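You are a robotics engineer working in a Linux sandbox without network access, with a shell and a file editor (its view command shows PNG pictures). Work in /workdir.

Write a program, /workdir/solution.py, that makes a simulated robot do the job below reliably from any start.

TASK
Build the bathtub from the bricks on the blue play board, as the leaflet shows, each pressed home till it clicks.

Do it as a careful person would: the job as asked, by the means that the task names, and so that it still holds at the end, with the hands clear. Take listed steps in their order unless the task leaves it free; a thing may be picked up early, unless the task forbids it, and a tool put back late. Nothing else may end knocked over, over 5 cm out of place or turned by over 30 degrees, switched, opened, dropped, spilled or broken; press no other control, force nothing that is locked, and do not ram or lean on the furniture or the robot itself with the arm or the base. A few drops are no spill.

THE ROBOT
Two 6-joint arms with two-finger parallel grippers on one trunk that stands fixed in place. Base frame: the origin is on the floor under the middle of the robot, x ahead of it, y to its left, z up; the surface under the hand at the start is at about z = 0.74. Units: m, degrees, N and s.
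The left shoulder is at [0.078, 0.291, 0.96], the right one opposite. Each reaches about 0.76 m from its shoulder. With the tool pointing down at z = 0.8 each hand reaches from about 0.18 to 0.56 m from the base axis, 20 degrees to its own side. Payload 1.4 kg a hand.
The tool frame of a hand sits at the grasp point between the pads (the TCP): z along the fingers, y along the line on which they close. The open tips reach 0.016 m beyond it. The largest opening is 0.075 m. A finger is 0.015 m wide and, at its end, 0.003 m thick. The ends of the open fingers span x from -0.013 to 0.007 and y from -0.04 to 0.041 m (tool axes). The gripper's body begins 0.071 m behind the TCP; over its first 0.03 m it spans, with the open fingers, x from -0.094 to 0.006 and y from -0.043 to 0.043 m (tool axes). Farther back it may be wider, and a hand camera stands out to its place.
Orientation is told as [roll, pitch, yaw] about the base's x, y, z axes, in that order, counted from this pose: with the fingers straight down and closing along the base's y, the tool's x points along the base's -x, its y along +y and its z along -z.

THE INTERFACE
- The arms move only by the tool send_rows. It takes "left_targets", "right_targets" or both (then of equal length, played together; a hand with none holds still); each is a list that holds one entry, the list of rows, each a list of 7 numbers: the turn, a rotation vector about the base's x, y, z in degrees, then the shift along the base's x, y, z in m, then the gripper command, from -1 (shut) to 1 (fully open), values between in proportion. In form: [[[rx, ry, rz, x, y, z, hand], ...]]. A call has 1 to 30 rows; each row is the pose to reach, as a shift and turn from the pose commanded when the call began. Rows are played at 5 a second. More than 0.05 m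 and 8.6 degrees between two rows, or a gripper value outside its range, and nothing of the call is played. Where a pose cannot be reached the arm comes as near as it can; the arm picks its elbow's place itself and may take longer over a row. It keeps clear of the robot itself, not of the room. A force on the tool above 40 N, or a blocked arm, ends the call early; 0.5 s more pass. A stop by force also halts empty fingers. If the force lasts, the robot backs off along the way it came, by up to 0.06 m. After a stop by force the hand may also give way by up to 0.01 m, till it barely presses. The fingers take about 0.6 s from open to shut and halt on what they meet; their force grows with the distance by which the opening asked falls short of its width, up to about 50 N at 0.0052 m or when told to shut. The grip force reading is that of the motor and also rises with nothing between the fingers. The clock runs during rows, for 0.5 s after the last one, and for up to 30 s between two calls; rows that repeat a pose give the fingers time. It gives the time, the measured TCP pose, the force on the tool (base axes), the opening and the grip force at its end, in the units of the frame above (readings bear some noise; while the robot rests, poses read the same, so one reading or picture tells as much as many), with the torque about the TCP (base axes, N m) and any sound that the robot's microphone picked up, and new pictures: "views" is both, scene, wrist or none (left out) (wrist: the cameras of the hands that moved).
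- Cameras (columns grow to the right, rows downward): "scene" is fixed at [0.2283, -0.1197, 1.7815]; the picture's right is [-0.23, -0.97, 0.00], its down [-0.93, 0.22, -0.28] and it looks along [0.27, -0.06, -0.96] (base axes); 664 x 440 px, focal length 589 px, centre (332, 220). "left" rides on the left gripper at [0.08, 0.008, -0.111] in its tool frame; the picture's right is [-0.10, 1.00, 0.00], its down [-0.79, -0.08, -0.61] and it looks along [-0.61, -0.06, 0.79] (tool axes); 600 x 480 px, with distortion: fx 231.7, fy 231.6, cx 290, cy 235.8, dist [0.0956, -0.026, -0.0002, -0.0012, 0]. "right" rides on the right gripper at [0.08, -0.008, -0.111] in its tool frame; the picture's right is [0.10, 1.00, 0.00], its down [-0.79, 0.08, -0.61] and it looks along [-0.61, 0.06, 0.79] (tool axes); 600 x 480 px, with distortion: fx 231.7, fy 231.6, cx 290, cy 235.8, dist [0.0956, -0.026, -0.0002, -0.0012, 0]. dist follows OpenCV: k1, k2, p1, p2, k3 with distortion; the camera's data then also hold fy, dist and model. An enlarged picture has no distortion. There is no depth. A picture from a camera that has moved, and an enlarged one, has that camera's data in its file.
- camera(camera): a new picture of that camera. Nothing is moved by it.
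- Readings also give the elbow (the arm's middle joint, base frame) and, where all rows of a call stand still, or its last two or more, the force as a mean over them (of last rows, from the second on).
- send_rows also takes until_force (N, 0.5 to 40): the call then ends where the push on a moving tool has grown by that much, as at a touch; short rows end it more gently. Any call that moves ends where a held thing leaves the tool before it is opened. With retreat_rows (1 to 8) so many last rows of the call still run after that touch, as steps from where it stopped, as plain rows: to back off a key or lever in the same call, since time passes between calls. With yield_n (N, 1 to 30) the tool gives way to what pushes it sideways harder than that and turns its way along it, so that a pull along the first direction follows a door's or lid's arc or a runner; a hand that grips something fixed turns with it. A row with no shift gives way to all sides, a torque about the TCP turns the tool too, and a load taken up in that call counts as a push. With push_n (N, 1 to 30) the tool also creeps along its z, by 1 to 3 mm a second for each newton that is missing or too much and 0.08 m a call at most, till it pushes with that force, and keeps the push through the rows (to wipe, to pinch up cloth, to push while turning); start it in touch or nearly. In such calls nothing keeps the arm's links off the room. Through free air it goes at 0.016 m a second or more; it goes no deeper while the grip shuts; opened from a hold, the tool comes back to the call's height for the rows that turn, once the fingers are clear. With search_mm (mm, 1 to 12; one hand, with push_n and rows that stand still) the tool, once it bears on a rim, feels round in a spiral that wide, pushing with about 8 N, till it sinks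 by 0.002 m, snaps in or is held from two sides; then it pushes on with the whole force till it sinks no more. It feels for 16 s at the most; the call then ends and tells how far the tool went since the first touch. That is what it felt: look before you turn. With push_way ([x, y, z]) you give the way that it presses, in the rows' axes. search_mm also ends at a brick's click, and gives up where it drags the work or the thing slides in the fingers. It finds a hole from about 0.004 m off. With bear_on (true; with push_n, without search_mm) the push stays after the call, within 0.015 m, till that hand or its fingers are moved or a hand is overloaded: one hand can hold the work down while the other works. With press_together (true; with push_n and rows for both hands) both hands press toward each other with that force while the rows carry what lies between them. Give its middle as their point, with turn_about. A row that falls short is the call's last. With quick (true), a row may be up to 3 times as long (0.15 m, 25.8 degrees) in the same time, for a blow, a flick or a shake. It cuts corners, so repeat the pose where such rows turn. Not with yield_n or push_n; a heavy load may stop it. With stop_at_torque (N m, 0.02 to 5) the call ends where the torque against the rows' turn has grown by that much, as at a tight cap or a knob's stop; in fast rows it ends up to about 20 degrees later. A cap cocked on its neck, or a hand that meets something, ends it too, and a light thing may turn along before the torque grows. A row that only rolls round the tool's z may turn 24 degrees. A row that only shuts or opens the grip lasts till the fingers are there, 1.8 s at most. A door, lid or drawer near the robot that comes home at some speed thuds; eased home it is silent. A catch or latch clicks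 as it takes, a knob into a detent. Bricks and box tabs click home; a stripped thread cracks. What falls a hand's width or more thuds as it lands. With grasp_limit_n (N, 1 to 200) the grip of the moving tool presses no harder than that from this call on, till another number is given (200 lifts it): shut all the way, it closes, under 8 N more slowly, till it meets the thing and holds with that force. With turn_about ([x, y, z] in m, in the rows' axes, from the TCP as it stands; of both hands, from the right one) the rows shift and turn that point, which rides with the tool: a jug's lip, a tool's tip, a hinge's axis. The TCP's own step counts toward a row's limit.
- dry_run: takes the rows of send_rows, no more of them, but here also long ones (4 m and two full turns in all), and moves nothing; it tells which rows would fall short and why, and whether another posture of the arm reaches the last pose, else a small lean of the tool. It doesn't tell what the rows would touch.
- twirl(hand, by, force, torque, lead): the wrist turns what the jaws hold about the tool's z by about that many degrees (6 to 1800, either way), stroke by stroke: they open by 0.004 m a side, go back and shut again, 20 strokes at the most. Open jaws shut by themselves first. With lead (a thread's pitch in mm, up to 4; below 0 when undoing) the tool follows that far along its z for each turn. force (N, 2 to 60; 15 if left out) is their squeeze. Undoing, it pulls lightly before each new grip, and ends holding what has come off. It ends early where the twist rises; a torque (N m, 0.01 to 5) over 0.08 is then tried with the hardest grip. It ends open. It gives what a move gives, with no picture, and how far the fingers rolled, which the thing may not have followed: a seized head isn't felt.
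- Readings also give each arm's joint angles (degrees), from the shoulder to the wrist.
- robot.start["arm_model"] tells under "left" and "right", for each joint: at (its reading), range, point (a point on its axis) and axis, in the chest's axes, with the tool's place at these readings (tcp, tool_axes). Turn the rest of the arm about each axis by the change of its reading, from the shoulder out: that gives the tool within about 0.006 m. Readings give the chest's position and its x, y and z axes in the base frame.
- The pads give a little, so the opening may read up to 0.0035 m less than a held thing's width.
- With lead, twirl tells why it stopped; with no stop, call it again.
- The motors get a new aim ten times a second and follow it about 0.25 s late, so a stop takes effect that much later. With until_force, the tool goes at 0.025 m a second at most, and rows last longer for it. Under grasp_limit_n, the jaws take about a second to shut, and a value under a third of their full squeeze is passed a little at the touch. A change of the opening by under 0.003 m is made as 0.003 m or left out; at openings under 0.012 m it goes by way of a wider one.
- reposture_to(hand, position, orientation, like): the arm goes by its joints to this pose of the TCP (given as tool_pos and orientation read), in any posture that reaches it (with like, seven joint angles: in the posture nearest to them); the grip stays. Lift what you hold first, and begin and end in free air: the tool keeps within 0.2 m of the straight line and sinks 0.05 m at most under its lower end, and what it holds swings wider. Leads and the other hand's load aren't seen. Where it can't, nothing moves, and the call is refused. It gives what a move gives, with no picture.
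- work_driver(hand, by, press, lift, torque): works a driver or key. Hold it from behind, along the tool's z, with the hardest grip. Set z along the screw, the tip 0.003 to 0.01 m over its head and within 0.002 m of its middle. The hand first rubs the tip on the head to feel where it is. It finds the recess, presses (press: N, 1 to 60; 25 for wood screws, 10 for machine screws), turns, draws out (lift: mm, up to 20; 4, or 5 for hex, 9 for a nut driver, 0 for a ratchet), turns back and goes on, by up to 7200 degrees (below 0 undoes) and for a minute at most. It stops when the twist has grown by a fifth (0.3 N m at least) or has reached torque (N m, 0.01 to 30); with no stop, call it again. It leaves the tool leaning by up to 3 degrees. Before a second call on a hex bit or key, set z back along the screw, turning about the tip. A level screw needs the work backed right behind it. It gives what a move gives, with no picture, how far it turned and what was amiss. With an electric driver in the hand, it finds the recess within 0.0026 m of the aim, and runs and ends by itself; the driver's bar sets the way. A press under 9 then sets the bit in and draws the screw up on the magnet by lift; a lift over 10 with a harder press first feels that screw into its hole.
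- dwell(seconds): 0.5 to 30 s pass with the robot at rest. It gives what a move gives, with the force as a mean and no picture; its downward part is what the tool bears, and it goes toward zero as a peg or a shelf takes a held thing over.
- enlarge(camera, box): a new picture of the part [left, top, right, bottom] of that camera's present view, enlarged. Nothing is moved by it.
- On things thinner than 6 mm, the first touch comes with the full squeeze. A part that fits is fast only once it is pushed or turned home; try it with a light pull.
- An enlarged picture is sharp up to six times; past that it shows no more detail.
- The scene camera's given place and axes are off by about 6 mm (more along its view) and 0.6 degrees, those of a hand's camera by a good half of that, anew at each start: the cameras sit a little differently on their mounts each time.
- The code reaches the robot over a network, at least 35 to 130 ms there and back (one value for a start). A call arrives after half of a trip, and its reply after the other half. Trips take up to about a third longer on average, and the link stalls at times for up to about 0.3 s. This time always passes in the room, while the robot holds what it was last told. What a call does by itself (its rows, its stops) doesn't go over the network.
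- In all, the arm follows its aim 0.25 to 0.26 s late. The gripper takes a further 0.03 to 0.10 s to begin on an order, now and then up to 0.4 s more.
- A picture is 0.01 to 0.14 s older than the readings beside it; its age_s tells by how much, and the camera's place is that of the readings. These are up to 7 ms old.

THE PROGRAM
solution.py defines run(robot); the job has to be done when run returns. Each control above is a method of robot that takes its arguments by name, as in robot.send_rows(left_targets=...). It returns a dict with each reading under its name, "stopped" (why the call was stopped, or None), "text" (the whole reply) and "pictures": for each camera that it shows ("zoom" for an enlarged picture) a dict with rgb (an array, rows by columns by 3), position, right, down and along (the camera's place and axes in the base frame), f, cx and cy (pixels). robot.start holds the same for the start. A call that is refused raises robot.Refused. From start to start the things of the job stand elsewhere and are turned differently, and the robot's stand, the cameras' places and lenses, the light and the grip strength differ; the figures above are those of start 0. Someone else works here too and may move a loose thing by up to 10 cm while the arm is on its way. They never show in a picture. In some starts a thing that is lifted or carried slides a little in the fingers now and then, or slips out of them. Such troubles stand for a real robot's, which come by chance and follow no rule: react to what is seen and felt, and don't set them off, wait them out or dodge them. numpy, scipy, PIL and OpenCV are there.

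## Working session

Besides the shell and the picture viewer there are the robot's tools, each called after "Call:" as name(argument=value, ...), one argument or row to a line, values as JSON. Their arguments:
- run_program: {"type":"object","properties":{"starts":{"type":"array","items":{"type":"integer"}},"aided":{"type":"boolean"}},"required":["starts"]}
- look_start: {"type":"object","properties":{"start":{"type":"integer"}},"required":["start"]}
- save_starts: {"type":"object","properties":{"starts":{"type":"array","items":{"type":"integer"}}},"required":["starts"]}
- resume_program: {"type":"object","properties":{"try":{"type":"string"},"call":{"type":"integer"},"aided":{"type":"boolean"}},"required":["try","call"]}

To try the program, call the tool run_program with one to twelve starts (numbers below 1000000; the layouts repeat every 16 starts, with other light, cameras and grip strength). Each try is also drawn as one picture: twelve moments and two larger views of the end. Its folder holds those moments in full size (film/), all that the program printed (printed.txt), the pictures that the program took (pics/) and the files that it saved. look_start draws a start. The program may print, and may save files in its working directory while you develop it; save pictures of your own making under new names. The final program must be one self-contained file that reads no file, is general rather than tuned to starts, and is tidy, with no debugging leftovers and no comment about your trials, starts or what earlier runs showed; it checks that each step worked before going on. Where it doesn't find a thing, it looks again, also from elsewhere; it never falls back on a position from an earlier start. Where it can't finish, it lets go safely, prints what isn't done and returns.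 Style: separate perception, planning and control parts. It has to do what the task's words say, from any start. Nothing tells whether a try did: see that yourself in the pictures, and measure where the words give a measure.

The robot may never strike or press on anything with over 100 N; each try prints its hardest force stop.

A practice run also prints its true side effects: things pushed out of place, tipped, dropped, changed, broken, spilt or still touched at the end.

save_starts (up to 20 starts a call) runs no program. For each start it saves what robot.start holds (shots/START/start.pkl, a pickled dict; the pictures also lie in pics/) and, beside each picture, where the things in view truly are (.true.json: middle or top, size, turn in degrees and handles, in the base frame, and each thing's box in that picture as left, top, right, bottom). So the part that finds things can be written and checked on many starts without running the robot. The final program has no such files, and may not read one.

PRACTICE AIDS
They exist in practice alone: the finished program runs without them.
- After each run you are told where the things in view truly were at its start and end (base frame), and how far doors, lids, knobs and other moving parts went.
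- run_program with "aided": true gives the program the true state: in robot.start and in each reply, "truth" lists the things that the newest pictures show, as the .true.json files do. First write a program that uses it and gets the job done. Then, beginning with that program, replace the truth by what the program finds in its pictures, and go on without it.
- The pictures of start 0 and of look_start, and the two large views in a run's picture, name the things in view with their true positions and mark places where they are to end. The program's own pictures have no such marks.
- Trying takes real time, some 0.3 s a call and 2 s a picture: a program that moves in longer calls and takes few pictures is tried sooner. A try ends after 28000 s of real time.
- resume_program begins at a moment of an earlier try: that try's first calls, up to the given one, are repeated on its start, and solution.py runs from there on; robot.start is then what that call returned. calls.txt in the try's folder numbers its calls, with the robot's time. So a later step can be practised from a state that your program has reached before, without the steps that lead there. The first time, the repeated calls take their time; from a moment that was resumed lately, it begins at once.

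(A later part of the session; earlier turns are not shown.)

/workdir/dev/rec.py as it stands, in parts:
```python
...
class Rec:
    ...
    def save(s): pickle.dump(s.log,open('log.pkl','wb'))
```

Call:
run_program(
  starts=[4,10,12,14],
  aided=true,
)

```text
start 4: the program ran to its end; ended at 51 s after 42 calls; force stops 0; side effects: none; picture: runs/005_start4/film.png
truly, at the start (base frame, m): green base plate middle [0.507, -0.221, 0.753], turned 91.0 degrees; yellow two-by-four brick middle [0.449, -0.017, 0.759], turned 98.0 degrees; yellow two-by-four brick middle [0.464, 0.15, 0.759], turned -89.0 degrees; white two-by-eight building plate middle [0.435, -0.401, 0.752], turned 53.0 degrees; white two-by-eight building plate middle [0.523, 0.024, 0.753], turned 91.0 degrees; blue two-by-three building plate middle [0.595, -0.6, 0.753], turned -168.0 degrees; blue two-by-three building plate middle [0.619, -0.341, 0.753], turned -156.0 degrees; white one-by-six brick middle [0.514, -0.453, 0.759], turned 90.0 degrees; white one-by-six brick middle [0.639, -0.029, 0.759], turned 108.0 degrees; white one-by-four brick middle [0.558, -0.479, 0.759], turned -69.0 degrees; white one-by-four brick middle [0.493, -0.095, 0.759], turned -91.0 degrees; pink round brick middle [0.578, 0.018, 0.759], turned -168.0 degrees; brown one-by-four building plate middle [0.516, 0.148, 0.753], turned 88.0 degrees; purple one-by-two brick middle [0.616, -0.481, 0.759], turned 46.0 degrees; red round brick middle [0.592, -0.059, 0.759], turned 72.0 degrees; blue round brick middle [0.57, 0.157, 0.759], turned -171.0 degrees
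truly, at the end (base frame, m): green base plate middle [0.507, -0.221, 0.753], turned 91.0 degrees; yellow two-by-four brick middle [0.449, -0.017, 0.759], turned 98.0 degrees; yellow two-by-four brick middle [0.464, 0.15, 0.759], turned -89.0 degrees; white two-by-eight building plate middle [0.435, -0.401, 0.752], turned 53.0 degrees; white two-by-eight building plate middle [0.523, 0.024, 0.753], turned 91.0 degrees; blue two-by-three building plate middle [0.619, -0.341, 0.753], turned -156.0 degrees; white one-by-six brick middle [0.514, -0.453, 0.759], turned 90.0 degrees; white one-by-six brick middle [0.639, -0.029, 0.759], turned 108.0 degrees; white one-by-four brick middle [0.558, -0.479, 0.759], turned -69.0 degrees; white one-by-four brick middle [0.493, -0.095, 0.759], turned -91.0 degrees; pink round brick middle [0.578, 0.018, 0.759], turned -168.0 degrees; brown one-by-four building plate middle [0.516, 0.148, 0.753], turned 88.0 degrees; purple one-by-two brick middle [0.616, -0.481, 0.759], turned 46.0 degrees; red round brick middle [0.592, -0.059, 0.759], turned 72.0 degrees; blue round brick middle [0.57, 0.157, 0.759], turned -171.0 degrees; grey one-by-two brick middle [0.461, 0.089, 0.759], turned 92.0 degrees
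begin 09:03:19
<class 'list'> [{'name': 'green base plate', 'centre': [0.507, -0.221, 0.753], 'size': [0.16, 0.096, 0.011], 'yaw': 91.0, 'tilt': 0, 'foot_top_z': [0.747, 0.758]}, {'name': 'yellow two-by-four brick', 'centre': [0.449, -0.017, 0.759], 'size': [0.064, 0.032, 0.023], 'yaw': 98.0, 'tilt': 0, 'foot_top_z': [0.747, 0.7
end 09:05:37 137.0213747024536

start 10: the program ran to its end; ended at 54 s after 42 calls; force stops 0; side effects: none; picture: runs/005_start10/film.png
truly, at the start (base frame, m): green base plate middle [0.508, -0.229, 0.753], turned 113.0 degrees; yellow two-by-four brick middle [0.637, 0.096, 0.759], turned -133.0 degrees; yellow two-by-four brick middle [0.469, 0.16, 0.759], turned -90.0 degrees; white two-by-eight building plate middle [0.444, -0.544, 0.753], turned -88.0 degrees; white two-by-eight building plate middle [0.526, 0.033, 0.753], turned 90.0 degrees; blue two-by-three building plate middle [0.605, -0.534, 0.753], turned 96.0 degrees; blue two-by-three building plate middle [0.62, -0.475, 0.753], turned 180.0 degrees; white one-by-six brick middle [0.444, -0.442, 0.759], turned -1.0 degrees; white one-by-six brick middle [0.575, 0.037, 0.759], turned -91.0 degrees; white one-by-four brick middle [0.526, -0.379, 0.759], turned 64.0 degrees; white one-by-four brick middle [0.425, -0.003, 0.748], turned -100.0 degrees; pink round brick middle [0.642, -0.05, 0.759], turned 65.0 degrees; brown one-by-four building plate middle [0.52, 0.157, 0.753], turned 87.0 degrees; purple one-by-two brick middle [0.614, -0.386, 0.759], turned 98.0 degrees; grey one-by-two brick middle [0.514, -0.595, 0.759], turned -175.0 degrees; red round brick middle [0.545, -0.07, 0.759], turned 179.0 degrees
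truly, at the end (base frame, m): green base plate middle [0.508, -0.229, 0.753], turned 113.0 degrees; yellow two-by-four brick middle [0.637, 0.096, 0.759], turned -133.0 degrees; yellow two-by-four brick middle [0.469, 0.16, 0.759], turned -90.0 degrees; white two-by-eight building plate middle [0.444, -0.544, 0.753], turned -88.0 degrees; white two-by-eight building plate middle [0.526, 0.033, 0.753], turned 90.0 degrees; blue two-by-three building plate middle [0.605, -0.534, 0.753], turned 96.0 degrees; blue two-by-three building plate middle [0.62, -0.475, 0.753], turned 180.0 degrees; white one-by-six brick middle [0.444, -0.442, 0.759], turned -1.0 degrees; white one-by-six brick middle [0.575, 0.037, 0.759], turned -91.0 degrees; white one-by-four brick middle [0.526, -0.379, 0.759], turned 64.0 degrees; white one-by-four brick middle [0.425, -0.003, 0.748], turned -100.0 degrees; pink round brick middle [0.642, -0.05, 0.759], turned 65.0 degrees; brown one-by-four building plate middle [0.52, 0.157, 0.753], turned 87.0 degrees; purple one-by-two brick middle [0.614, -0.386, 0.759], turned 98.0 degrees; grey one-by-two brick middle [0.514, -0.595, 0.759], turned -175.0 degrees; red round brick middle [0.545, -0.07, 0.759], turned 179.0 degrees
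begin 09:03:20
<class 'list'> [{'name': 'green base plate', 'centre': [0.508, -0.229, 0.753], 'size': [0.16, 0.096, 0.011], 'yaw': 113.0, 'tilt': 0, 'foot_top_z': [0.747, 0.758]}, {'name': 'yellow two-by-four brick', 'centre': [0.637, 0.096, 0.759], 'size': [0.064, 0.032, 0.023], 'yaw': -133.0, 'tilt': 0, 'foot_top_z': [0.747, 0
end 09:05:42 142.5269157886505

start 12: the program ran to its end; ended at 53 s after 42 calls; force stops 0; side effects: none; picture: runs/005_start12/film.png
truly, at the start (base frame, m): green base plate middle [0.482, -0.245, 0.753], turned 77.0 degrees; yellow two-by-four brick middle [0.639, 0.148, 0.759], turned -91.0 degrees; yellow two-by-four brick middle [0.43, 0.071, 0.757], turned 142.0 degrees; white two-by-eight building plate middle [0.448, -0.414, 0.753], turned -99.0 degrees; white two-by-eight building plate middle [0.523, 0.024, 0.753], turned 91.0 degrees; blue two-by-three building plate middle [0.625, -0.568, 0.753], turned -11.0 degrees; blue two-by-three building plate middle [0.573, -0.375, 0.753], turned 111.0 degrees; white one-by-six brick middle [0.455, -0.589, 0.759], turned 15.0 degrees; white one-by-six brick middle [0.6, 0.02, 0.759], turned 92.0 degrees; white one-by-four brick middle [0.532, -0.507, 0.759], turned 139.0 degrees; white one-by-four brick middle [0.461, -0.014, 0.759], turned -83.0 degrees; pink round brick middle [0.579, -0.106, 0.759], turned 145.0 degrees; brown one-by-four building plate middle [0.516, 0.148, 0.753], turned 88.0 degrees; purple one-by-two brick middle [0.435, -0.534, 0.757], turned 30.0 degrees; grey one-by-two brick middle [0.624, -0.459, 0.759], turned 118.0 degrees; red round brick middle [0.513, -0.105, 0.759], turned 6.0 degrees
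truly, at the end (base frame, m): green base plate middle [0.482, -0.245, 0.753], turned 77.0 degrees; yellow two-by-four brick middle [0.639, 0.148, 0.759], turned -91.0 degrees; yellow two-by-four brick middle [0.43, 0.071, 0.757], turned 142.0 degrees; white two-by-eight building plate middle [0.448, -0.414, 0.753], turned -99.0 degrees; white two-by-eight building plate middle [0.523, 0.024, 0.753], turned 91.0 degrees; blue two-by-three building plate middle [0.625, -0.568, 0.753], turned -11.0 degrees; blue two-by-three building plate middle [0.573, -0.375, 0.753], turned 111.0 degrees; white one-by-six brick middle [0.455, -0.589, 0.759], turned 15.0 degrees; white one-by-six brick middle [0.6, 0.02, 0.759], turned 92.0 degrees; white one-by-four brick middle [0.532, -0.507, 0.759], turned 139.0 degrees; white one-by-four brick middle [0.461, -0.014, 0.759], turned -83.0 degrees; pink round brick middle [0.579, -0.106, 0.759], turned 145.0 degrees; brown one-by-four building plate middle [0.516, 0.148, 0.753], turned 88.0 degrees; purple one-by-two brick middle [0.435, -0.534, 0.757], turned 30.0 degrees; grey one-by-two brick middle [0.624, -0.459, 0.759], turned 118.0 degrees; red round brick middle [0.513, -0.105, 0.759], turned 6.0 degrees
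begin 09:03:19
<class 'list'> [{'name': 'green base plate', 'centre': [0.482, -0.245, 0.753], 'size': [0.16, 0.096, 0.011], 'yaw': 77.0, 'tilt': 0, 'foot_top_z': [0.747, 0.758]}, {'name': 'yellow two-by-four brick', 'centre': [0.639, 0.148, 0.759], 'size': [0.064, 0.032, 0.023], 'yaw': -91.0, 'tilt': 0, 'foot_top_z': [0.747, 0.7
end 09:05:38 138.3759319782257

start 14: the program ran to its end; ended at 52 s after 42 calls; force stops 0; side effects: none; picture: runs/005_start14/film.png
truly, at the start (base frame, m): green base plate middle [0.472, -0.141, 0.753], turned 84.0 degrees; yellow two-by-four brick middle [0.62, 0.261, 0.759], turned -5.0 degrees; yellow two-by-four brick middle [0.464, 0.25, 0.759], turned -89.0 degrees; white two-by-eight building plate middle [0.463, -0.308, 0.753], turned -88.0 degrees; white two-by-eight building plate middle [0.523, 0.124, 0.753], turned 91.0 degrees; blue two-by-three building plate middle [0.469, -0.455, 0.753], turned -174.0 degrees; blue two-by-three building plate middle [0.581, -0.266, 0.753], turned 93.0 degrees; white one-by-six brick middle [0.514, -0.353, 0.759], turned 90.0 degrees; white one-by-six brick middle [0.573, 0.129, 0.759], turned -91.0 degrees; white one-by-four brick middle [0.616, -0.4, 0.759], turned -11.0 degrees; white one-by-four brick middle [0.433, 0.126, 0.757], turned -10.0 degrees; pink round brick middle [0.603, 0.003, 0.759], turned 110.0 degrees; brown one-by-four building plate middle [0.433, 0.048, 0.751], turned 166.0 degrees; purple one-by-two brick middle [0.643, -0.337, 0.759], turned 59.0 degrees; grey one-by-two brick middle [0.622, -0.451, 0.759], turned -74.0 degrees; red round brick middle [0.563, 0.255, 0.759], turned 53.0 degrees
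truly, at the end (base frame, m): green base plate middle [0.472, -0.141, 0.753], turned 84.0 degrees; yellow two-by-four brick middle [0.62, 0.261, 0.759], turned -5.0 degrees; yellow two-by-four brick middle [0.464, 0.25, 0.759], turned -89.0 degrees; white two-by-eight building plate middle [0.463, -0.308, 0.753], turned -88.0 degrees; white two-by-eight building plate middle [0.523, 0.124, 0.753], turned 91.0 degrees; blue two-by-three building plate middle [0.469, -0.455, 0.753], turned -174.0 degrees; blue two-by-three building plate middle [0.581, -0.266, 0.753], turned 93.0 degrees; white one-by-six brick middle [0.514, -0.353, 0.759], turned 90.0 degrees; white one-by-six brick middle [0.573, 0.129, 0.759], turned -91.0 degrees; white one-by-four brick middle [0.616, -0.4, 0.759], turned -11.0 degrees; white one-by-four brick middle [0.433, 0.126, 0.757], turned -10.0 degrees; pink round brick middle [0.603, 0.003, 0.759], turned 110.0 degrees; brown one-by-four building plate middle [0.433, 0.048, 0.751], turned 166.0 degrees; purple one-by-two brick middle [0.643, -0.337, 0.759], turned 59.0 degrees; grey one-by-two brick middle [0.622, -0.451, 0.759], turned -74.0 degrees; red round brick middle [0.563, 0.255, 0.759], turned 53.0 degrees
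begin 09:03:20
<class 'list'> [{'name': 'green base plate', 'centre': [0.472, -0.141, 0.753], 'size': [0.16, 0.096, 0.011], 'yaw': 84.0, 'tilt': 0, 'foot_top_z': [0.747, 0.758]}, {'name': 'yellow two-by-four brick', 'centre': [0.62, 0.261, 0.759], 'size': [0.064, 0.032, 0.023], 'yaw': -5.0, 'tilt': 0, 'foot_top_z': [0.747, 0.771
end 09:05:41 141.24123620986938
```

```bash
cd /workdir; cat > dev/mont.py <<'E'
import sys, numpy as np, cv2
from PIL import Image
def mont(ims,out,cols=3,w=600,gain=1.0,labels=None):
    r=[]
    for i,a in enumerate(ims):
        if isinstance(a,str): a=np.array(Image.open(a).convert('RGB'))
        h=int(w*0.8); s=min(w/a.shape[1],h/a.shape[0])
        b=cv2.resize(a,(int(a.shape[1]*s),int(a.shape[0]*s)),interpolation=cv2.INTER_AREA if s<1 else cv2.INTER_CUBIC)
        c=np.zeros((h,w,3),'uint8'); c[:b.shape[0],:b.shape[1]]=np.clip(b*gain,0,255)
        if labels: cv2.putText(c,str(labels[i]),(4,16),0,0.5,(255,255,0),1,cv2.LINE_AA)
        r.append(c)
    while len(r)%cols: r.append(np.zeros_like(r[0]))
    Image.fromarray(np.vstack([np.hstack(r[i:i+cols]) for i in range(0,len(r),cols)])).save(out)
if __name__=='__main__':
    mont(sys.argv[4:],sys.argv[1],int(sys.argv[2]),int(sys.argv[3]),labels=[x.split('/')[-1] for x in sys.argv[4:]])
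E
ls runs/005_start4/pics | grep png | tr '\n' ' '; cd runs/005_start4/pics; python3 /workdir/dev/mont.py /workdir/pics/a.png 3 600 005_zoom.png 011_zoom.png 013_zoom.png 021_zoom.png 027_zoom.png 042_zoom.png
```

```text
000_left.png 000_right.png 000_scene.png 003_zoom.png 006_zoom.png 008_zoom.png 010_zoom.png 013_zoom.png 015_zoom.png 018_zoom.png 020_zoom.png 023_zoom.png 025_zoom.png 028_zoom.png 030_zoom.png 033_zoom.png 035_zoom.png 037_zoom.png 040_zoom.png 042_zoom.png 044_zoom.png 047_zoom.png 049_zoom.png 050_zoom.png Traceback (most recent call last):
  File "/workdir/dev/mont.py", line 15, in <module>
    mont(sys.argv[4:],sys.argv[1],int(sys.argv[2]),int(sys.argv[3]),labels=[x.split('/')[-1] for x in sys.argv[4:]])
    ~~~~^^^^^^^^^^^^^^^^^^^^^^^^^^^^^^^^^^^^^^^^^^^^^^^^^^^^^^^^^^^^^^^^^^^^^^^^^^^^^^^^^^^^^^^^^^^^^^^^^^^^^^^^^^^^
  File "/workdir/dev/mont.py", line 6, in mont
    if isinstance(a,str): a=np.array(Image.open(a).convert('RGB'))
                                     ~~~~~~~~~~^^^
    fp = builtins.open(filename, "rb")
FileNotFoundError: [Errno 2] No such file or directory: '005_zoom.png'
```

View /workdir/pics/a.png

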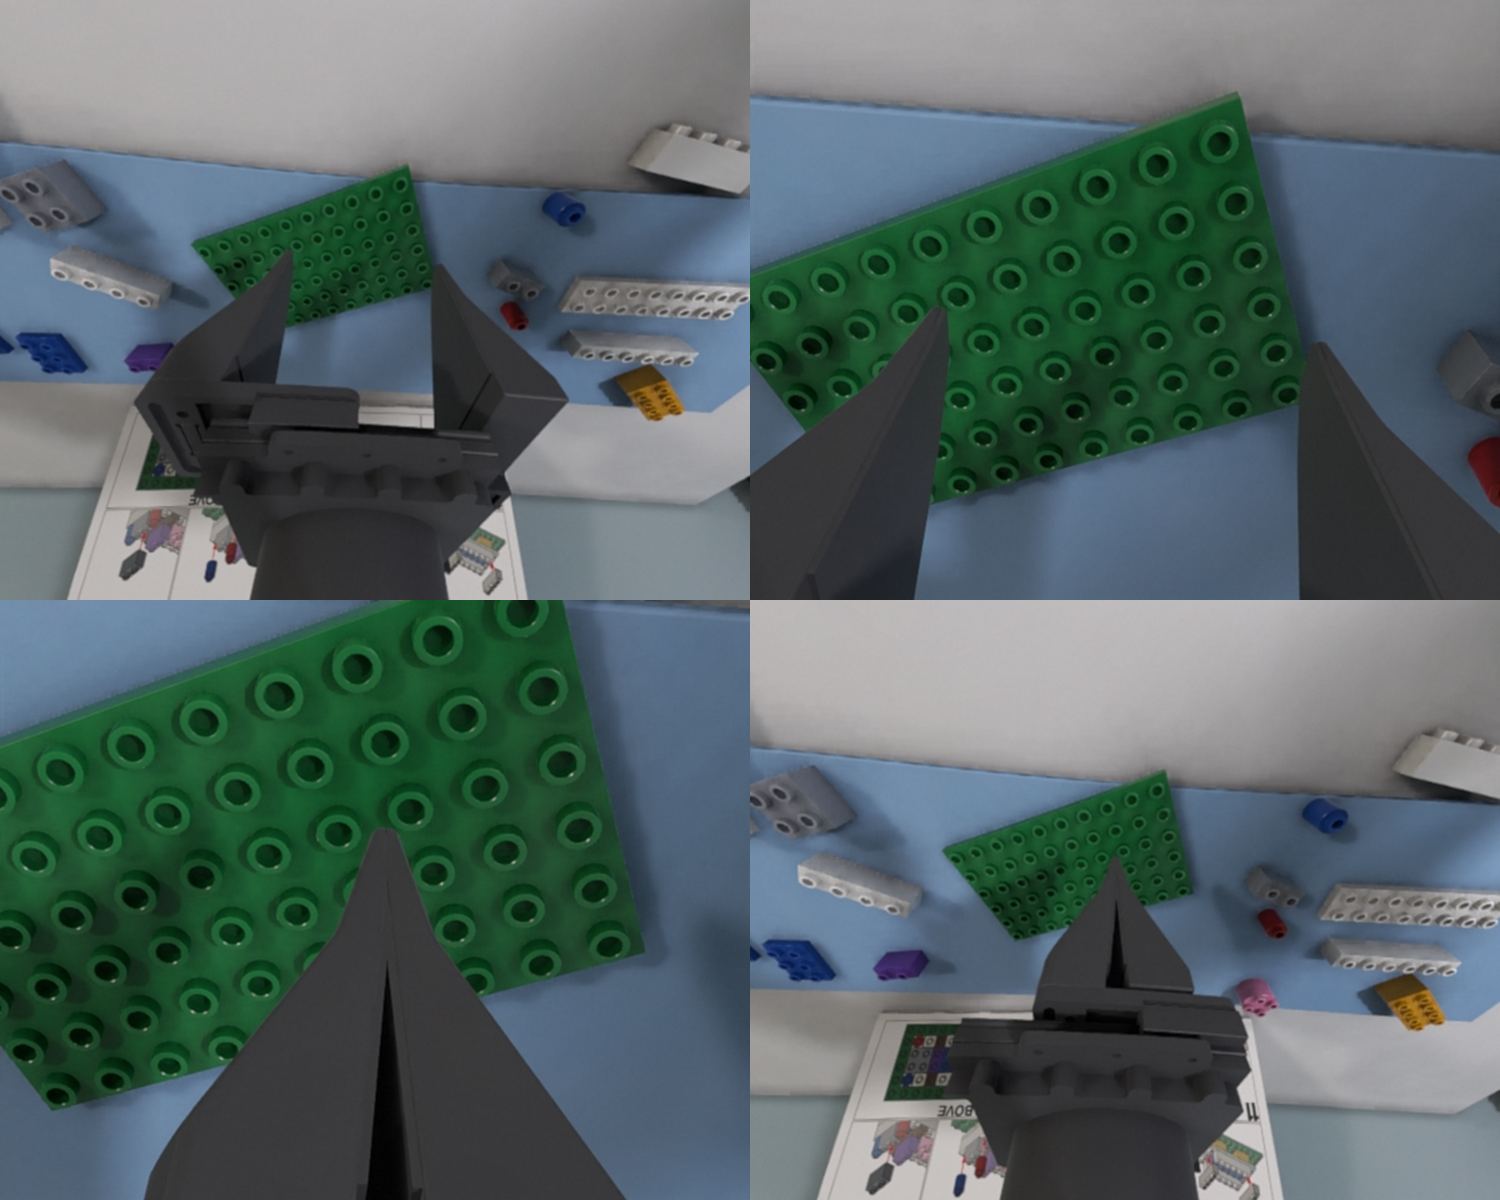

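```bash
cd /workdir; cat > dev/g0_geom.py <<'E'
import time
from dataclasses import dataclass

import cv2
import numpy as np
from scipy.spatial.transform import Rotation

cv2.setNumThreads(1)

# =============================================================================
# Geometry (millimetres and degrees; a pose is a 4 x 4 matrix)
# =============================================================================

X, Y, Z = np.eye(3)


def pose(rotation=None, position=(0, 0, 0)):
    result = np.eye(4)
    if rotation is not None:
        result[:3, :3] = rotation
    result[:3, 3] = position
    return result


def shift(x=0.0, y=0.0, z=0.0):
    return pose(None, (x, y, z))


def turn(vector):
    """Rotation matrix of a rotation vector in degrees."""
    return cv2.Rodrigues(np.radians(np.asarray(vector, float)))[0]


def turn_of(rotation):
    return Rotation.from_matrix(rotation).as_rotvec(degrees=True)


def spin(axis, angle):
    return pose(turn(axis * angle))


def inverse(p):
    return pose(p[:3, :3].T, -p[:3, :3].T @ p[:3, 3])


def apply(p, points):
    return np.asarray(points, float) @ p[:3, :3].T + p[:3, 3]


def unit(v):
    return v / (np.linalg.norm(v, axis=-1, keepdims=True) + 1e-12)


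def norm(v):
    return float(np.linalg.norm(v))


def wrap(angle, period=360.0):
    return (angle + period / 2) % period - period / 2


def heading(v):
    return float(np.degrees(np.arctan2(v[1], v[0])))


def angle_between(a, b):
    return float(np.degrees(np.arccos(np.clip(unit(a) @ unit(b), -1, 1))))


def turn_onto(a, b):
    """The smallest rotation that takes direction a to direction b."""
    return turn(unit(np.cross(a, b)) * angle_between(a, b))


def difference(a, b):
    """Shift and turn (in the outer frame) that lead from pose b to pose a."""
    return np.r_[a[:3, 3] - b[:3, 3], turn_of(a[:3, :3] @ b[:3, :3].T)]


def nudged(p, step):
    return pose(turn(step[3:]) @ p[:3, :3], p[:3, 3] + step[:3])


def blend(a, b, share):
    return nudged(a, share * difference(b, a))

E
cat > dev/g1_vision.py <<'E'

PITCH, BRICK, PLATE = 16.0, 19.2, 6.4
STUD_HEIGHT, STUD_RADIUS, HOLE_RADIUS, PLAY = 4.3, 4.7, 3.0, 0.1
OUTLINE, STUD_RIM, HOLE_RIM, STUD_SIDE = range(4)


@dataclass(frozen=True)
class Kind:
    colour: str
    studs_x: int
    studs_y: int
    height: float
    round: bool = False

    @property
    def half(self):
        return np.array([self.studs_x * PITCH / 2 - PLAY, self.studs_y * PITCH / 2 - PLAY, self.height / 2])

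    @property
    def studs(self):
        return np.array([[(i - (self.studs_x - 1) / 2) * PITCH, (j - (self.studs_y - 1) / 2) * PITCH]
                         for i in range(self.studs_x) for j in range(self.studs_y)])


class Model:
    """Edges and solids of one brick or of several that are stacked square to each other."""

    def __init__(self, members, spacing=2.0, rim_points=12):
        self.members = members
        boxes, cylinders, edges = [], [], []
        for index, (kind, place) in enumerate(members):
            centre = place[:3, 3]
            half = np.abs(place[:3, :3] @ kind.half)
            top = centre[2] + kind.height
            if kind.round:
                cylinders.append([*centre[:2], half[0], centre[2], top, index, OUTLINE])
                count = int(2 * np.pi * half[0] / spacing)
                edges += [self._circle(centre[:2], z, half[0], count, OUTLINE, index) for z in (centre[2], top)]
            else:
                low, high = centre - half * [1, 1, 0], centre + half * [1, 1, 2]
                boxes.append([low, high])
                edges += self._box_edges(low, high, spacing, index)
            for stud in apply(place, np.c_[kind.studs, np.zeros(len(kind.studs))]):
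                cylinders.append([*stud[:2], STUD_RADIUS, top, top + STUD_HEIGHT, index, STUD_SIDE])
                edges.append(self._circle(stud[:2], top + STUD_HEIGHT, STUD_RADIUS, rim_points, STUD_RIM, index))
                edges.append(self._circle(stud[:2], top + STUD_HEIGHT, HOLE_RADIUS, rim_points, HOLE_RIM, index))
        self.boxes = np.array(boxes, np.float32).reshape(-1, 2, 3)
        cylinders = np.array(cylinders, np.float32)
        feet = np.c_[cylinders[:, :2], cylinders[:, 3] + 1]
        self.cylinders = cylinders[~self._in_boxes(feet)]
        edges = np.vstack(edges)
        self.edges = edges[~self._in_boxes(edges[:, :3])]
        self.spacing = spacing
        self.centre = (self.edges[:, :3].min(0) + self.edges[:, :3].max(0)) / 2

    @staticmethod
    def _circle(centre, z, radius, count, label, index):
        a = (np.arange(count) + 0.5) * 2 * np.pi / count
        rows = np.zeros((count, 8))
        rows[:, 0], rows[:, 1], rows[:, 2] = centre[0] + radius * np.cos(a), centre[1] + radius * np.sin(a), z
        rows[:, 3], rows[:, 4], rows[:, 6], rows[:, 7] = -np.sin(a), np.cos(a), label, index
        return rows

    @staticmethod
    def _box_edges(low, high, spacing, index):
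        result = []
        for axis in range(3):
            a, b = [i for i in range(3) if i != axis]
            count = max(2, int((high[axis] - low[axis] - 2) / spacing))
            for u in (low[a], high[a]):
                for v in (low[b], high[b]):
                    rows = np.zeros((count, 8))
                    rows[:, axis] = np.linspace(low[axis] + 1.5, high[axis] - 1.5, count)
                    rows[:, a], rows[:, b], rows[:, 3 + axis], rows[:, 7] = u, v, 1, index
                    result.append(rows)
        return result

    def _in_boxes(self, points):
        p = points[:, None]
        return ((p > self.boxes[:, 0] + 0.3) & (p < self.boxes[:, 1] - 0.3)).all(2).any(1)

    def hides(self, points, eye, grow=-0.12):
        """Which points the model's solids hide from the eye (both in the model's frame)."""
        p = np.asarray(points, np.float32)
        d = unit(np.asarray(eye, np.float32) - p).astype(np.float32)
        d[np.abs(d) < 1e-6] = 1e-6
        hidden = np.zeros(len(p), bool)
        for low, high in self.boxes:
            t0, t1 = (low - grow - p) / d, (high + grow - p) / d
            leave = np.maximum(t0, t1).min(1)
            hidden |= (np.minimum(t0, t1).max(1) < leave) & (leave > 0)
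        rest = np.flatnonzero(~hidden)
        p, d, c = p[rest, :, None], d[rest, :, None], self.cylinders.T
        ox, oy = p[:, 0] - c[0], p[:, 1] - c[1]
        flat = d[:, 0] ** 2 + d[:, 1] ** 2
        room = (c[2] + grow) ** 2 * flat - (ox * d[:, 1] - oy * d[:, 0]) ** 2
        i, j = np.nonzero(room > 0)
        p, d, flat = p[i, :, 0], d[i, :, 0], flat[i, 0]
        middle, reach = -(ox[i, j] * d[:, 0] + oy[i, j] * d[:, 1]) / flat, np.sqrt(room[i, j]) / flat
        t0, t1 = (c[3, j] - grow - p[:, 2]) / d[:, 2], (c[4, j] + grow - p[:, 2]) / d[:, 2]
        leave = np.minimum(middle + reach, np.maximum(t0, t1))
        hit = (np.maximum(middle - reach, np.minimum(t0, t1)) < leave) & (leave > 0)
        hidden[rest[i[hit]]] = True
        return hidden

    def seen_from(self, eye):
        """Rows of (point, tangent, label, member) for all edges that face the eye."""
        rows = [self.edges]
        for shares, group in (([0.5], STUD_SIDE), (np.linspace(0.1, 0.9, 8), OUTLINE)):
            c = self.cylinders[self.cylinders[:, 6] == group]
            to_eye = eye[:2] - c[:, :2]
            base = np.arctan2(to_eye[:, 1], to_eye[:, 0])
            spread = np.arccos(np.clip(c[:, 2] / np.linalg.norm(to_eye, axis=1), 0, 1))
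            for a in (base + spread, base - spread):
                for share in shares:
                    side = np.zeros((len(c), 8))
                    side[:, 0], side[:, 1] = c[:, 0] + c[:, 2] * np.cos(a), c[:, 1] + c[:, 2] * np.sin(a)
                    side[:, 2], side[:, 5] = c[:, 3] + share * (c[:, 4] - c[:, 3]), 1
                    side[:, 6], side[:, 7] = group, c[:, 5]
                    rows.append(side)
        rows = np.vstack(rows)
        return rows[~self.hides(rows[:, :3], eye)]


class Picture:
    """An undistorted picture, the camera's pose as read, and its edge strengths."""

    def __init__(self, data):
        self.rgb = np.ascontiguousarray(data["rgb"])
        self.f, self.centre = data["f"], np.array([data["cx"], data["cy"]]) - 0.5
        axes = np.array([data["right"], data["down"], data["along"]]).T
        self.camera = pose(Rotation.from_matrix(axes).as_matrix(), 1000 * np.asarray(data["position"]))
        self.size = np.array(self.rgb.shape[1::-1])
        self.log = np.log(cv2.GaussianBlur(self.rgb.astype(np.float32), (0, 0), 0.8) + 14)
        self.blocked = np.zeros(self.rgb.shape[:2], np.uint8)
        self._responses = {}

    def project(self, points):
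        points = np.asarray(points, float)
        return self.f * points[..., :2] / np.maximum(points[..., 2:], 1.0) + self.centre

    def ray(self, pixels):
        flat = (np.asarray(pixels, float) - self.centre) / self.f
        return np.concatenate([flat, np.ones_like(flat[..., :1])], -1)

    def usable(self, pixels, margin=3):
        inside = ((pixels >= margin) & (pixels < self.size - margin)).all(-1)
        at = np.clip(pixels.round().astype(int), 0, self.size - 1)
        return inside & (self.blocked[at[..., 1], at[..., 0]] == 0)

    def sample(self, image, pixels):
        return cv2.remap(image, pixels.astype(np.float32), None, cv2.INTER_LINEAR, borderMode=cv2.BORDER_REPLICATE)

    def responses(self, step):
        """For eight directions: how clearly an edge with that normal runs through each cell."""
        if step not in self._responses:
            small = cv2.GaussianBlur(self.log, (0, 0), max(0.3, 0.35 * step))
            gx, gy = cv2.Sobel(small, cv2.CV_32F, 1, 0, scale=1 / 8), cv2.Sobel(small, cv2.CV_32F, 0, 1, scale=1 / 8)
            xx, yy, xy = [cv2.transform(v, np.ones((1, 3), np.float32) / 3) for v in (gx * gx, gy * gy, gx * gy)]
            scale = (self.blocked == 0) / (xx + yy + (0.02 / step ** 0.5) ** 2)
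            fields = [cv2.resize((v * scale).astype(np.float32), None, fx=1 / step, fy=1 / step,
                                 interpolation=cv2.INTER_AREA) for v in (xx - yy, 2 * xy)]
            a = np.arange(8) * np.pi / 4
            self._responses[step] = np.array([fields[0] * np.float32(np.cos(t)) + fields[1] * np.float32(np.sin(t))
                                              for t in a])
        return self._responses[step]


def project_edges(picture, rows, place):
    """Camera points, pixels and picture normals of edge rows of a model at this pose."""
    points = apply(place, rows[:, :3])
    pixels = picture.project(points)
    tangents = picture.project(points + 0.1 * rows[:, 3:6] @ place[:3, :3].T) - pixels
    return points, pixels, unit(tangents[:, ::-1] * [1, -1])


def visible_edges(picture, model, place, screens=()):
    """Edge rows of the model that show in the picture; screens are other (model, pose) pairs."""
    rows = model.seen_from(inverse(place)[:3, 3])
    points = apply(place, rows[:, :3])
    keep = picture.usable(picture.project(points)) & (points[:, 2] > 20)
    for other, other_place in screens:
        back = inverse(other_place)
        keep[keep] = ~other.hides(apply(back, points[keep]), back[:3, 3], grow=0.6)
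    return rows[keep]


@dataclass
class Fit:
    place: np.ndarray
    rows: np.ndarray
    support: np.ndarray
    information: np.ndarray

    @property
    def score(self):
        return float(self.support.mean()) if len(self.support) >= 12 else 0.0


def find_edges(picture, pixels, normals, reach):
    """Signed distance to the most likely edge along each normal, and that edge's contrast."""
    steps = np.arange(-reach - 2, reach + 3, dtype=np.float32)
    profile = picture.sample(picture.log, pixels[:, None] + steps[None, :, None] * normals[:, None])
    slope = np.sqrt(((profile[:, 2:] - profile[:, :-2]) ** 2).mean(2)) / 2
    before, here, after = slope[:, :-2], slope[:, 1:-1], slope[:, 2:]
    merit = ((here >= before) & (here > after)) * np.sqrt(here) * np.exp(-0.7 * (steps[2:-2] / reach) ** 2)
    index = np.arange(len(pixels)), merit.argmax(1)
    a, b, c = before[index], here[index], after[index]
    offset = steps[2:-2][index[1]] + np.clip(0.5 * (a - c) / np.minimum(a - 2 * b + c, -1e-9), -0.5, 0.5)
    return offset, b * (merit[index] > 0)


def refine(picture, model, place, reaches=(6, 4, 3, 2), screens=(), prior=None):
    """Fit the model's pose (camera frame) to the picture's edges.

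    prior is (pose, information); the information refers to a shift (mm) and a turn (degrees)
    of the model about its origin, along the camera's axes.
    """
    information, rows = np.zeros((6, 6)), None
    for number, reach in enumerate(reaches):
        if number % 2 == 0:
            rows = visible_edges(picture, model, place, screens)
        if len(rows) < 12:
            return Fit(place, rows, np.zeros(len(rows)), information)
        points, pixels, normals = project_edges(picture, rows, place)
        offset, contrast = find_edges(picture, pixels, normals, reach)
        found = pixels + offset[:, None] * normals
        trust = contrast ** 2 / (contrast ** 2 + 0.012 ** 2)
        for width in (0.8, 0.5, 0.35):
            points = apply(place, rows[:, :3])
            miss = ((found - picture.project(points)) * normals).sum(1)
            along = picture.f / points[:, 2:] * np.c_[normals, -(normals * points[:, :2]).sum(1) / points[:, 2]]
            jacobian = np.c_[along, np.radians(np.cross(points - place[:3, 3], along))]
            weight = trust / (1 + (miss / (width * reach)) ** 2) ** 2 / (0.5 + 0.25 * reach) ** 2
            information = jacobian.T @ (weight[:, None] * jacobian)
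            matrix, pull = information + 0.02 * np.eye(6), jacobian.T @ (weight * miss)
            if prior is not None:
                matrix, pull = matrix + prior[1], pull + prior[1] @ difference(prior[0], place)
            place = nudged(place, np.linalg.solve(matrix, pull))
    points, pixels, normals = project_edges(picture, rows, place)
    offset, contrast = find_edges(picture, pixels, normals, 3)
    support = contrast ** 2 / (contrast ** 2 + 0.012 ** 2) * np.exp(-0.5 * (offset / 1.0) ** 2)
    return Fit(place, rows, support, information)


def slide(picture, rows, place, reach, step, weights=None):
    """Edge agreement for every shift of the projected edges within reach (pixels)."""
    cells = int(np.ceil(reach / step))
    maps = picture.responses(step)
    _, pixels, normals = project_edges(picture, rows, place)
    at = ((pixels + 0.5) / step - 0.5).round().astype(int)
    bins = np.round(np.arctan2(normals[:, 1], normals[:, 0]) / (np.pi / 8)).astype(int) % 8
    total = np.zeros((2 * cells + 1, 2 * cells + 1), np.float32)
    weights = np.ones(len(rows)) if weights is None else weights
    height, width = maps.shape[1:]
    for (x, y), b, w in zip(at.tolist(), bins.tolist(), weights.tolist()):
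        x0, x1, y0, y1 = max(x - cells, 0), min(x + cells + 1, width), max(y - cells, 0), min(y + cells + 1, height)
        if x0 < x1 and y0 < y1:
            total[y0 - y + cells:y1 - y + cells, x0 - x + cells:x1 - x + cells] += w * maps[b, y0:y1, x0:x1]
    return total / max(weights.sum(), 1e-9)


def peaks(table, count, step):
    """The best local maxima of a table from slide, as (value, shift in pixels)."""
    rows, columns = np.nonzero(table >= cv2.dilate(table, np.ones((5, 5), np.uint8)))
    order = np.argsort(-table[rows, columns])[:count]
    return [(float(table[rows[i], columns[i]]), step * (np.array([columns[i], rows[i]]) - len(table) // 2))
            for i in order]


def moved_in_view(picture, model, place, pixels):
    """The pose moved across the line of sight so that the model shows shifted by these pixels."""
    centre = apply(place, model.centre)
    return shift(*(np.asarray(pixels) * centre[2] / picture.f), 0) @ place

E
cat > dev/util.py <<'E'
import pickle,sys,glob,os
sys.path.insert(0,'/workdir/dev')
from mont import mont
def load(*names):
    src=''.join(open(f'/workdir/dev/{n}.py').read() for n in names)
    import types
    m=types.ModuleType('lib'); sys.modules['lib']=m
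    exec(compile(src,'lib','exec'),m.__dict__); return m
E
cat > /tmp/a.py <<'E'
import sys; sys.path.insert(0,'/workdir/dev')
from util import *
L=load('g0_geom','g1_vision'); globals().update({k:v for k,v in L.__dict__.items() if not k.startswith('__')})
def draw(pic,rows,place,sup=None,img=None,s=1):
    img=cv2.resize(pic.rgb,None,fx=s,fy=s,interpolation=cv2.INTER_CUBIC) if img is None else img
    px=(pic.project(apply(place,rows[:,:3]))+.5)*s-.5
    for i,p in enumerate(px):
        c=(255,255,0) if sup is None or sup[i]>.4 else (255,0,0)
        cv2.circle(img,tuple((p*16).round().astype(int)),10,c,-1,cv2.LINE_AA,4)
    return img
M=Model([(Kind('green',10,6,PLATE),pose())])
out={}
for run in sorted(glob.glob('runs/005_*')):
    log=pickle.load(open(run+'/log.pkl','rb'))
    g=[x for x in log[0][2]['truth'] if x['name'].startswith('green')][0]
    W=pose(turn(Z*g['yaw']),[g['centre'][0]*1000,g['centre'][1]*1000,747])
    ims=[]; res=[]
    for i,(n,kw,r) in enumerate(log):
        if n!='enlarge' or kw['camera']!='right': continue
        t=time.time()
        pic=Picture(r['pictures']['zoom']); P=inverse(pic.camera)@W
        rd=log[i-1][2]
        c=pic.rgb.astype(float); grn=(c[...,1]>1.25*c[...,0])&(c[...,1]>1.15*c[...,2])
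        dark=(~grn)&(c.max(2)<80)&(c.max(2)-c.min(2)<14)
        pic.blocked=cv2.dilate(cv2.morphologyEx(dark.astype('uint8'),cv2.MORPH_OPEN,np.ones((7,7))),np.ones((7,7)))
        rows=visible_edges(pic,M,P)
        tb=slide(pic,rows,P,60,2,np.where(rows[:,6]==0,2.,1.))
        fs=[refine(pic,M,moved_in_view(pic,M,P,s),(8,6,4,4,3,3,2,2)) for v,s in peaks(tb,4,2)]
        f=max(fs,key=lambda f:f.score)
        Ct=W@inverse(f.place)
        d=difference(Ct,pic.camera)
        E=Ct@inverse(pic.camera); tcp=1000*np.array(rd['right_tool_pos'])
        if run.endswith('4'): print(i,'%.2f'%f.score,'tcp err',np.round(apply(E,tcp)-tcp,1),'rot',np.round(d[3:],1),rd['right_joint angles'],'%.2fs'%(time.time()-t))
        ims.append(draw(pic,f.rows,f.place,f.support)); res.append((i,f.place,f.score,W))
    out[run]=res
    if run.endswith('t4'): mont([ims[k] for k in (1,3,4,8,12,15)],'pics/a.png',3,600)
pickle.dump(out,open('/tmp/fits.pkl','wb'))
E
python3 /tmp/a.py
```

```text
3 0.80 tcp err [-0.8 -3.5 -4.4] rot [ 1.6  0.6 -0.2] [20.3, 45.6, 0.0, 73.9, 60.7, 89.7, 20.1] 0.27s
5 0.75 tcp err [-0.4 -3.9 -4.4] rot [ 1.6  0.7 -0.1] [20.3, 49.0, 0.0, 76.2, 54.1, 89.7, 20.1] 0.28s
7 0.77 tcp err [-1.8 -1.9 -5.2] rot [ 1.4  0.4 -0.2] [22.7, 34.2, 0.0, 85.7, 60.2, 89.6, 22.3] 0.27s
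9 0.74 tcp err [ 0.1 -4.2 -5.6] rot [ 1.4  0.9 -0.3] [24.4, 48.3, 0.0, 76.2, 55.4, 89.8, -20.1] 0.29s
11 0.77 tcp err [ 0.1 -4.7 -7.1] rot [ 1.2  1.3 -0.2] [27.2, 47.1, 0.0, 80.6, 53.2, 89.9, -62.3] 0.27s
13 0.72 tcp err [-0.1 -1.2 -4.2] rot [1.3 0.5 0.3] [18.4, 39.1, 0.0, 94.0, 39.7, 67.0, -69.9] 0.27s
15 0.74 tcp err [ 0.2 -4.  -5.1] rot [ 1.5  0.8 -0.2] [23.1, 48.9, 0.0, 75.1, 55.6, 89.5, -7.1] 0.29s
17 0.76 tcp err [-1.1 -1.8 -4.7] rot [1.6 0.7 0.2] [20.8, 48.9, 0.0, 75.2, 55.6, 89.5, 19.9] 0.27s
19 0.74 tcp err [-1.6 -1.4 -4.2] rot [1.8 0.5 0.2] [17.4, 45.2, 0.0, 83.9, 51.7, 89.8, 61.6] 0.26s
21 0.81 tcp err [-0.7 -1.1 -4.3] rot [1.8 0.5 0.2] [16.4, 40.3, 0.0, 92.7, 47.7, 89.8, 105.6] 0.29s
23 0.77 tcp err [-0.2 -3.7 -3.6] rot [ 1.8  0.4 -0.1] [16.9, 43.4, 0.0, 85.2, 51.1, 89.8, 62.6] 0.29s
25 0.70 tcp err [-0.1 -4.7 -6.3] rot [1.3 1.  0.5] [21.7, 39.2, 0.0, 94.3, 28.6, 96.9, 21.2] 0.23s
27 0.73 tcp err [ 1.4 -5.1 -7. ] rot [0.6 1.1 1.1] [24.9, 29.7, 0.0, 118.2, -4.2, 105.4, 20.0] 0.22s
29 0.71 tcp err [-0.4 -2.9 -5.7] rot [1.1 0.9 0.9] [22.2, 37.4, 0.0, 95.6, 27.6, 97.9, 20.4] 0.27s
31 0.71 tcp err [-0.9 -1.  -2.9] rot [1.5 0.1 0.2] [13.8, 44.1, 0.0, 86.5, 43.9, 71.3, 14.6] 0.21s
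33 0.64 tcp err [-1.  -4.1 -4.5] rot [ 0.9  1.1 -1. ] [26.6, 57.7, 0.0, 61.0, 70.0, 107.2, 27.9] 0.22s
35 0.74 tcp err [-1.2 -2.  -5.3] rot [1.5 0.7 0.1] [20.6, 50.1, 0.0, 75.1, 55.6, 90.3, 20.8] 0.25s
37 0.72 tcp err [-0.1 -3.2 -5.1] rot [ 1.7  0.3 -0.6] [21.1, 48.9, 0.0, 80.0, 60.8, 86.7, 20.8] 0.18s
39 0.75 tcp err [ 0.2 -4.8 -5. ] rot [ 1.6  0.9 -0.1] [27.0, 54.3, 0.0, 65.1, 60.4, 89.5, 26.9] 0.23s
41 0.74 tcp err [-1.9 -1.5 -4.4] rot [ 1.8  0.6 -0.1] [13.1, 46.4, 0.0, 82.0, 52.5, 89.8, 13.6] 0.23s
3 0.84 tcp err [ 1.4 -3.2  3.4] rot [-2.   1.   1.4] [9.4, 49.3, 0.0, 67.0, 63.8, 89.9, 9.4] 0.29s
5 0.81 tcp err [ 1.5 -3.2  3.1] rot [-2.   1.   1.3] [9.5, 52.1, 0.0, 70.7, 56.4, 89.9, 9.5] 0.28s
7 0.86 tcp err [ 1.8 -2.5  2.7] rot [-2.1  0.8  1.4] [10.7, 37.0, 0.0, 81.2, 62.1, 89.8, 10.6] 0.23s
9 0.83 tcp err [ 3.4 -2.9  3.8] rot [-2.1  0.6  1.3] [13.6, 50.1, 0.0, 72.9, 57.1, 89.8, -30.8] 0.26s
11 0.84 tcp err [ 3.5 -1.5  2.9] rot [-2.   0.7  1.3] [15.8, 47.4, 0.0, 79.7, 53.6, 89.8, -73.6] 0.25s
13 0.81 tcp err [ 2.3 -0.8  0.9] rot [-2.   0.4  1.4] [6.8, 43.1, 0.0, 86.5, 48.1, 65.8, -82.4] 0.24s
15 0.82 tcp err [ 2.9 -2.7  3.6] rot [-2.1  0.7  1.4] [12.3, 50.8, 0.0, 71.4, 57.2, 89.5, -18.0] 0.26s
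17 0.81 tcp err [ 1.2 -0.6  3.1] rot [-2.   0.9  1.7] [10.0, 51.6, 0.0, 70.1, 57.9, 89.8, 9.2] 0.23s
19 0.72 tcp err [-1.6 -0.6  1.8] rot [-1.3  0.8  1.8] [6.3, 48.7, 0.0, 77.4, 54.6, 89.8, 50.7] 0.25s
21 0.85 tcp err [-2.2  1.4  0.7] rot [-1.6  1.4  1.8] [4.8, 44.1, 0.0, 86.0, 50.6, 89.9, 94.1] 0.20s
23 0.80 tcp err [-0.3 -2.7  2.3] rot [-1.8  1.2  1.4] [5.8, 47.5, 0.0, 77.8, 54.2, 89.9, 51.6] 0.23s
25 0.52 tcp err [-1.6 -4.9  1.9] rot [-0.7  0.4  0.8] [10.0, 41.2, 0.0, 90.9, 29.2, 93.5, 9.9] 0.24s
27 0.48 tcp err [-2.8 10.8  0.1] rot [-0.3  0.8  0.2] [11.7, 30.8, 0.0, 116.6, -5.7, 97.2, 9.3] 0.23s
29 0.61 tcp err [-1.8 -1.4  0.5] rot [-2.2  0.2  0.6] [10.5, 39.3, 0.0, 92.2, 28.1, 93.8, 9.4] 0.24s
31 0.60 tcp err [  1.1 -17.   -1.5] rot [-1.6 -0.2  1.2] [3.1, 50.4, 0.0, 74.8, 53.4, 70.6, 3.3] 0.23s
33 0.80 tcp err [ 3.5 -1.6  4.9] rot [-1.9  1.   1.4] [16.3, 57.3, 0.0, 61.4, 66.3, 108.7, 17.0] 0.19s
35 0.80 tcp err [ 0.8 -1.2  2.7] rot [-2.1  1.1  1.7] [10.0, 52.7, 0.0, 70.1, 57.9, 90.3, 10.1] 0.21s
37 0.79 tcp err [ 3.5 -3.   2.9] rot [-1.7  0.6  1.7] [10.2, 51.9, 0.0, 74.3, 64.3, 88.8, 10.1] 0.15s
39 0.81 tcp err [ 2.  -4.2  2.8] rot [-2.   0.8  1.5] [16.5, 55.5, 0.0, 62.9, 61.7, 89.5, 16.3] 0.22s
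41 0.82 tcp err [ 0.6 -0.1  3. ] rot [-1.7  1.2  1.6] [2.7, 51.6, 0.0, 72.0, 57.4, 89.7, 2.7] 0.28s
```

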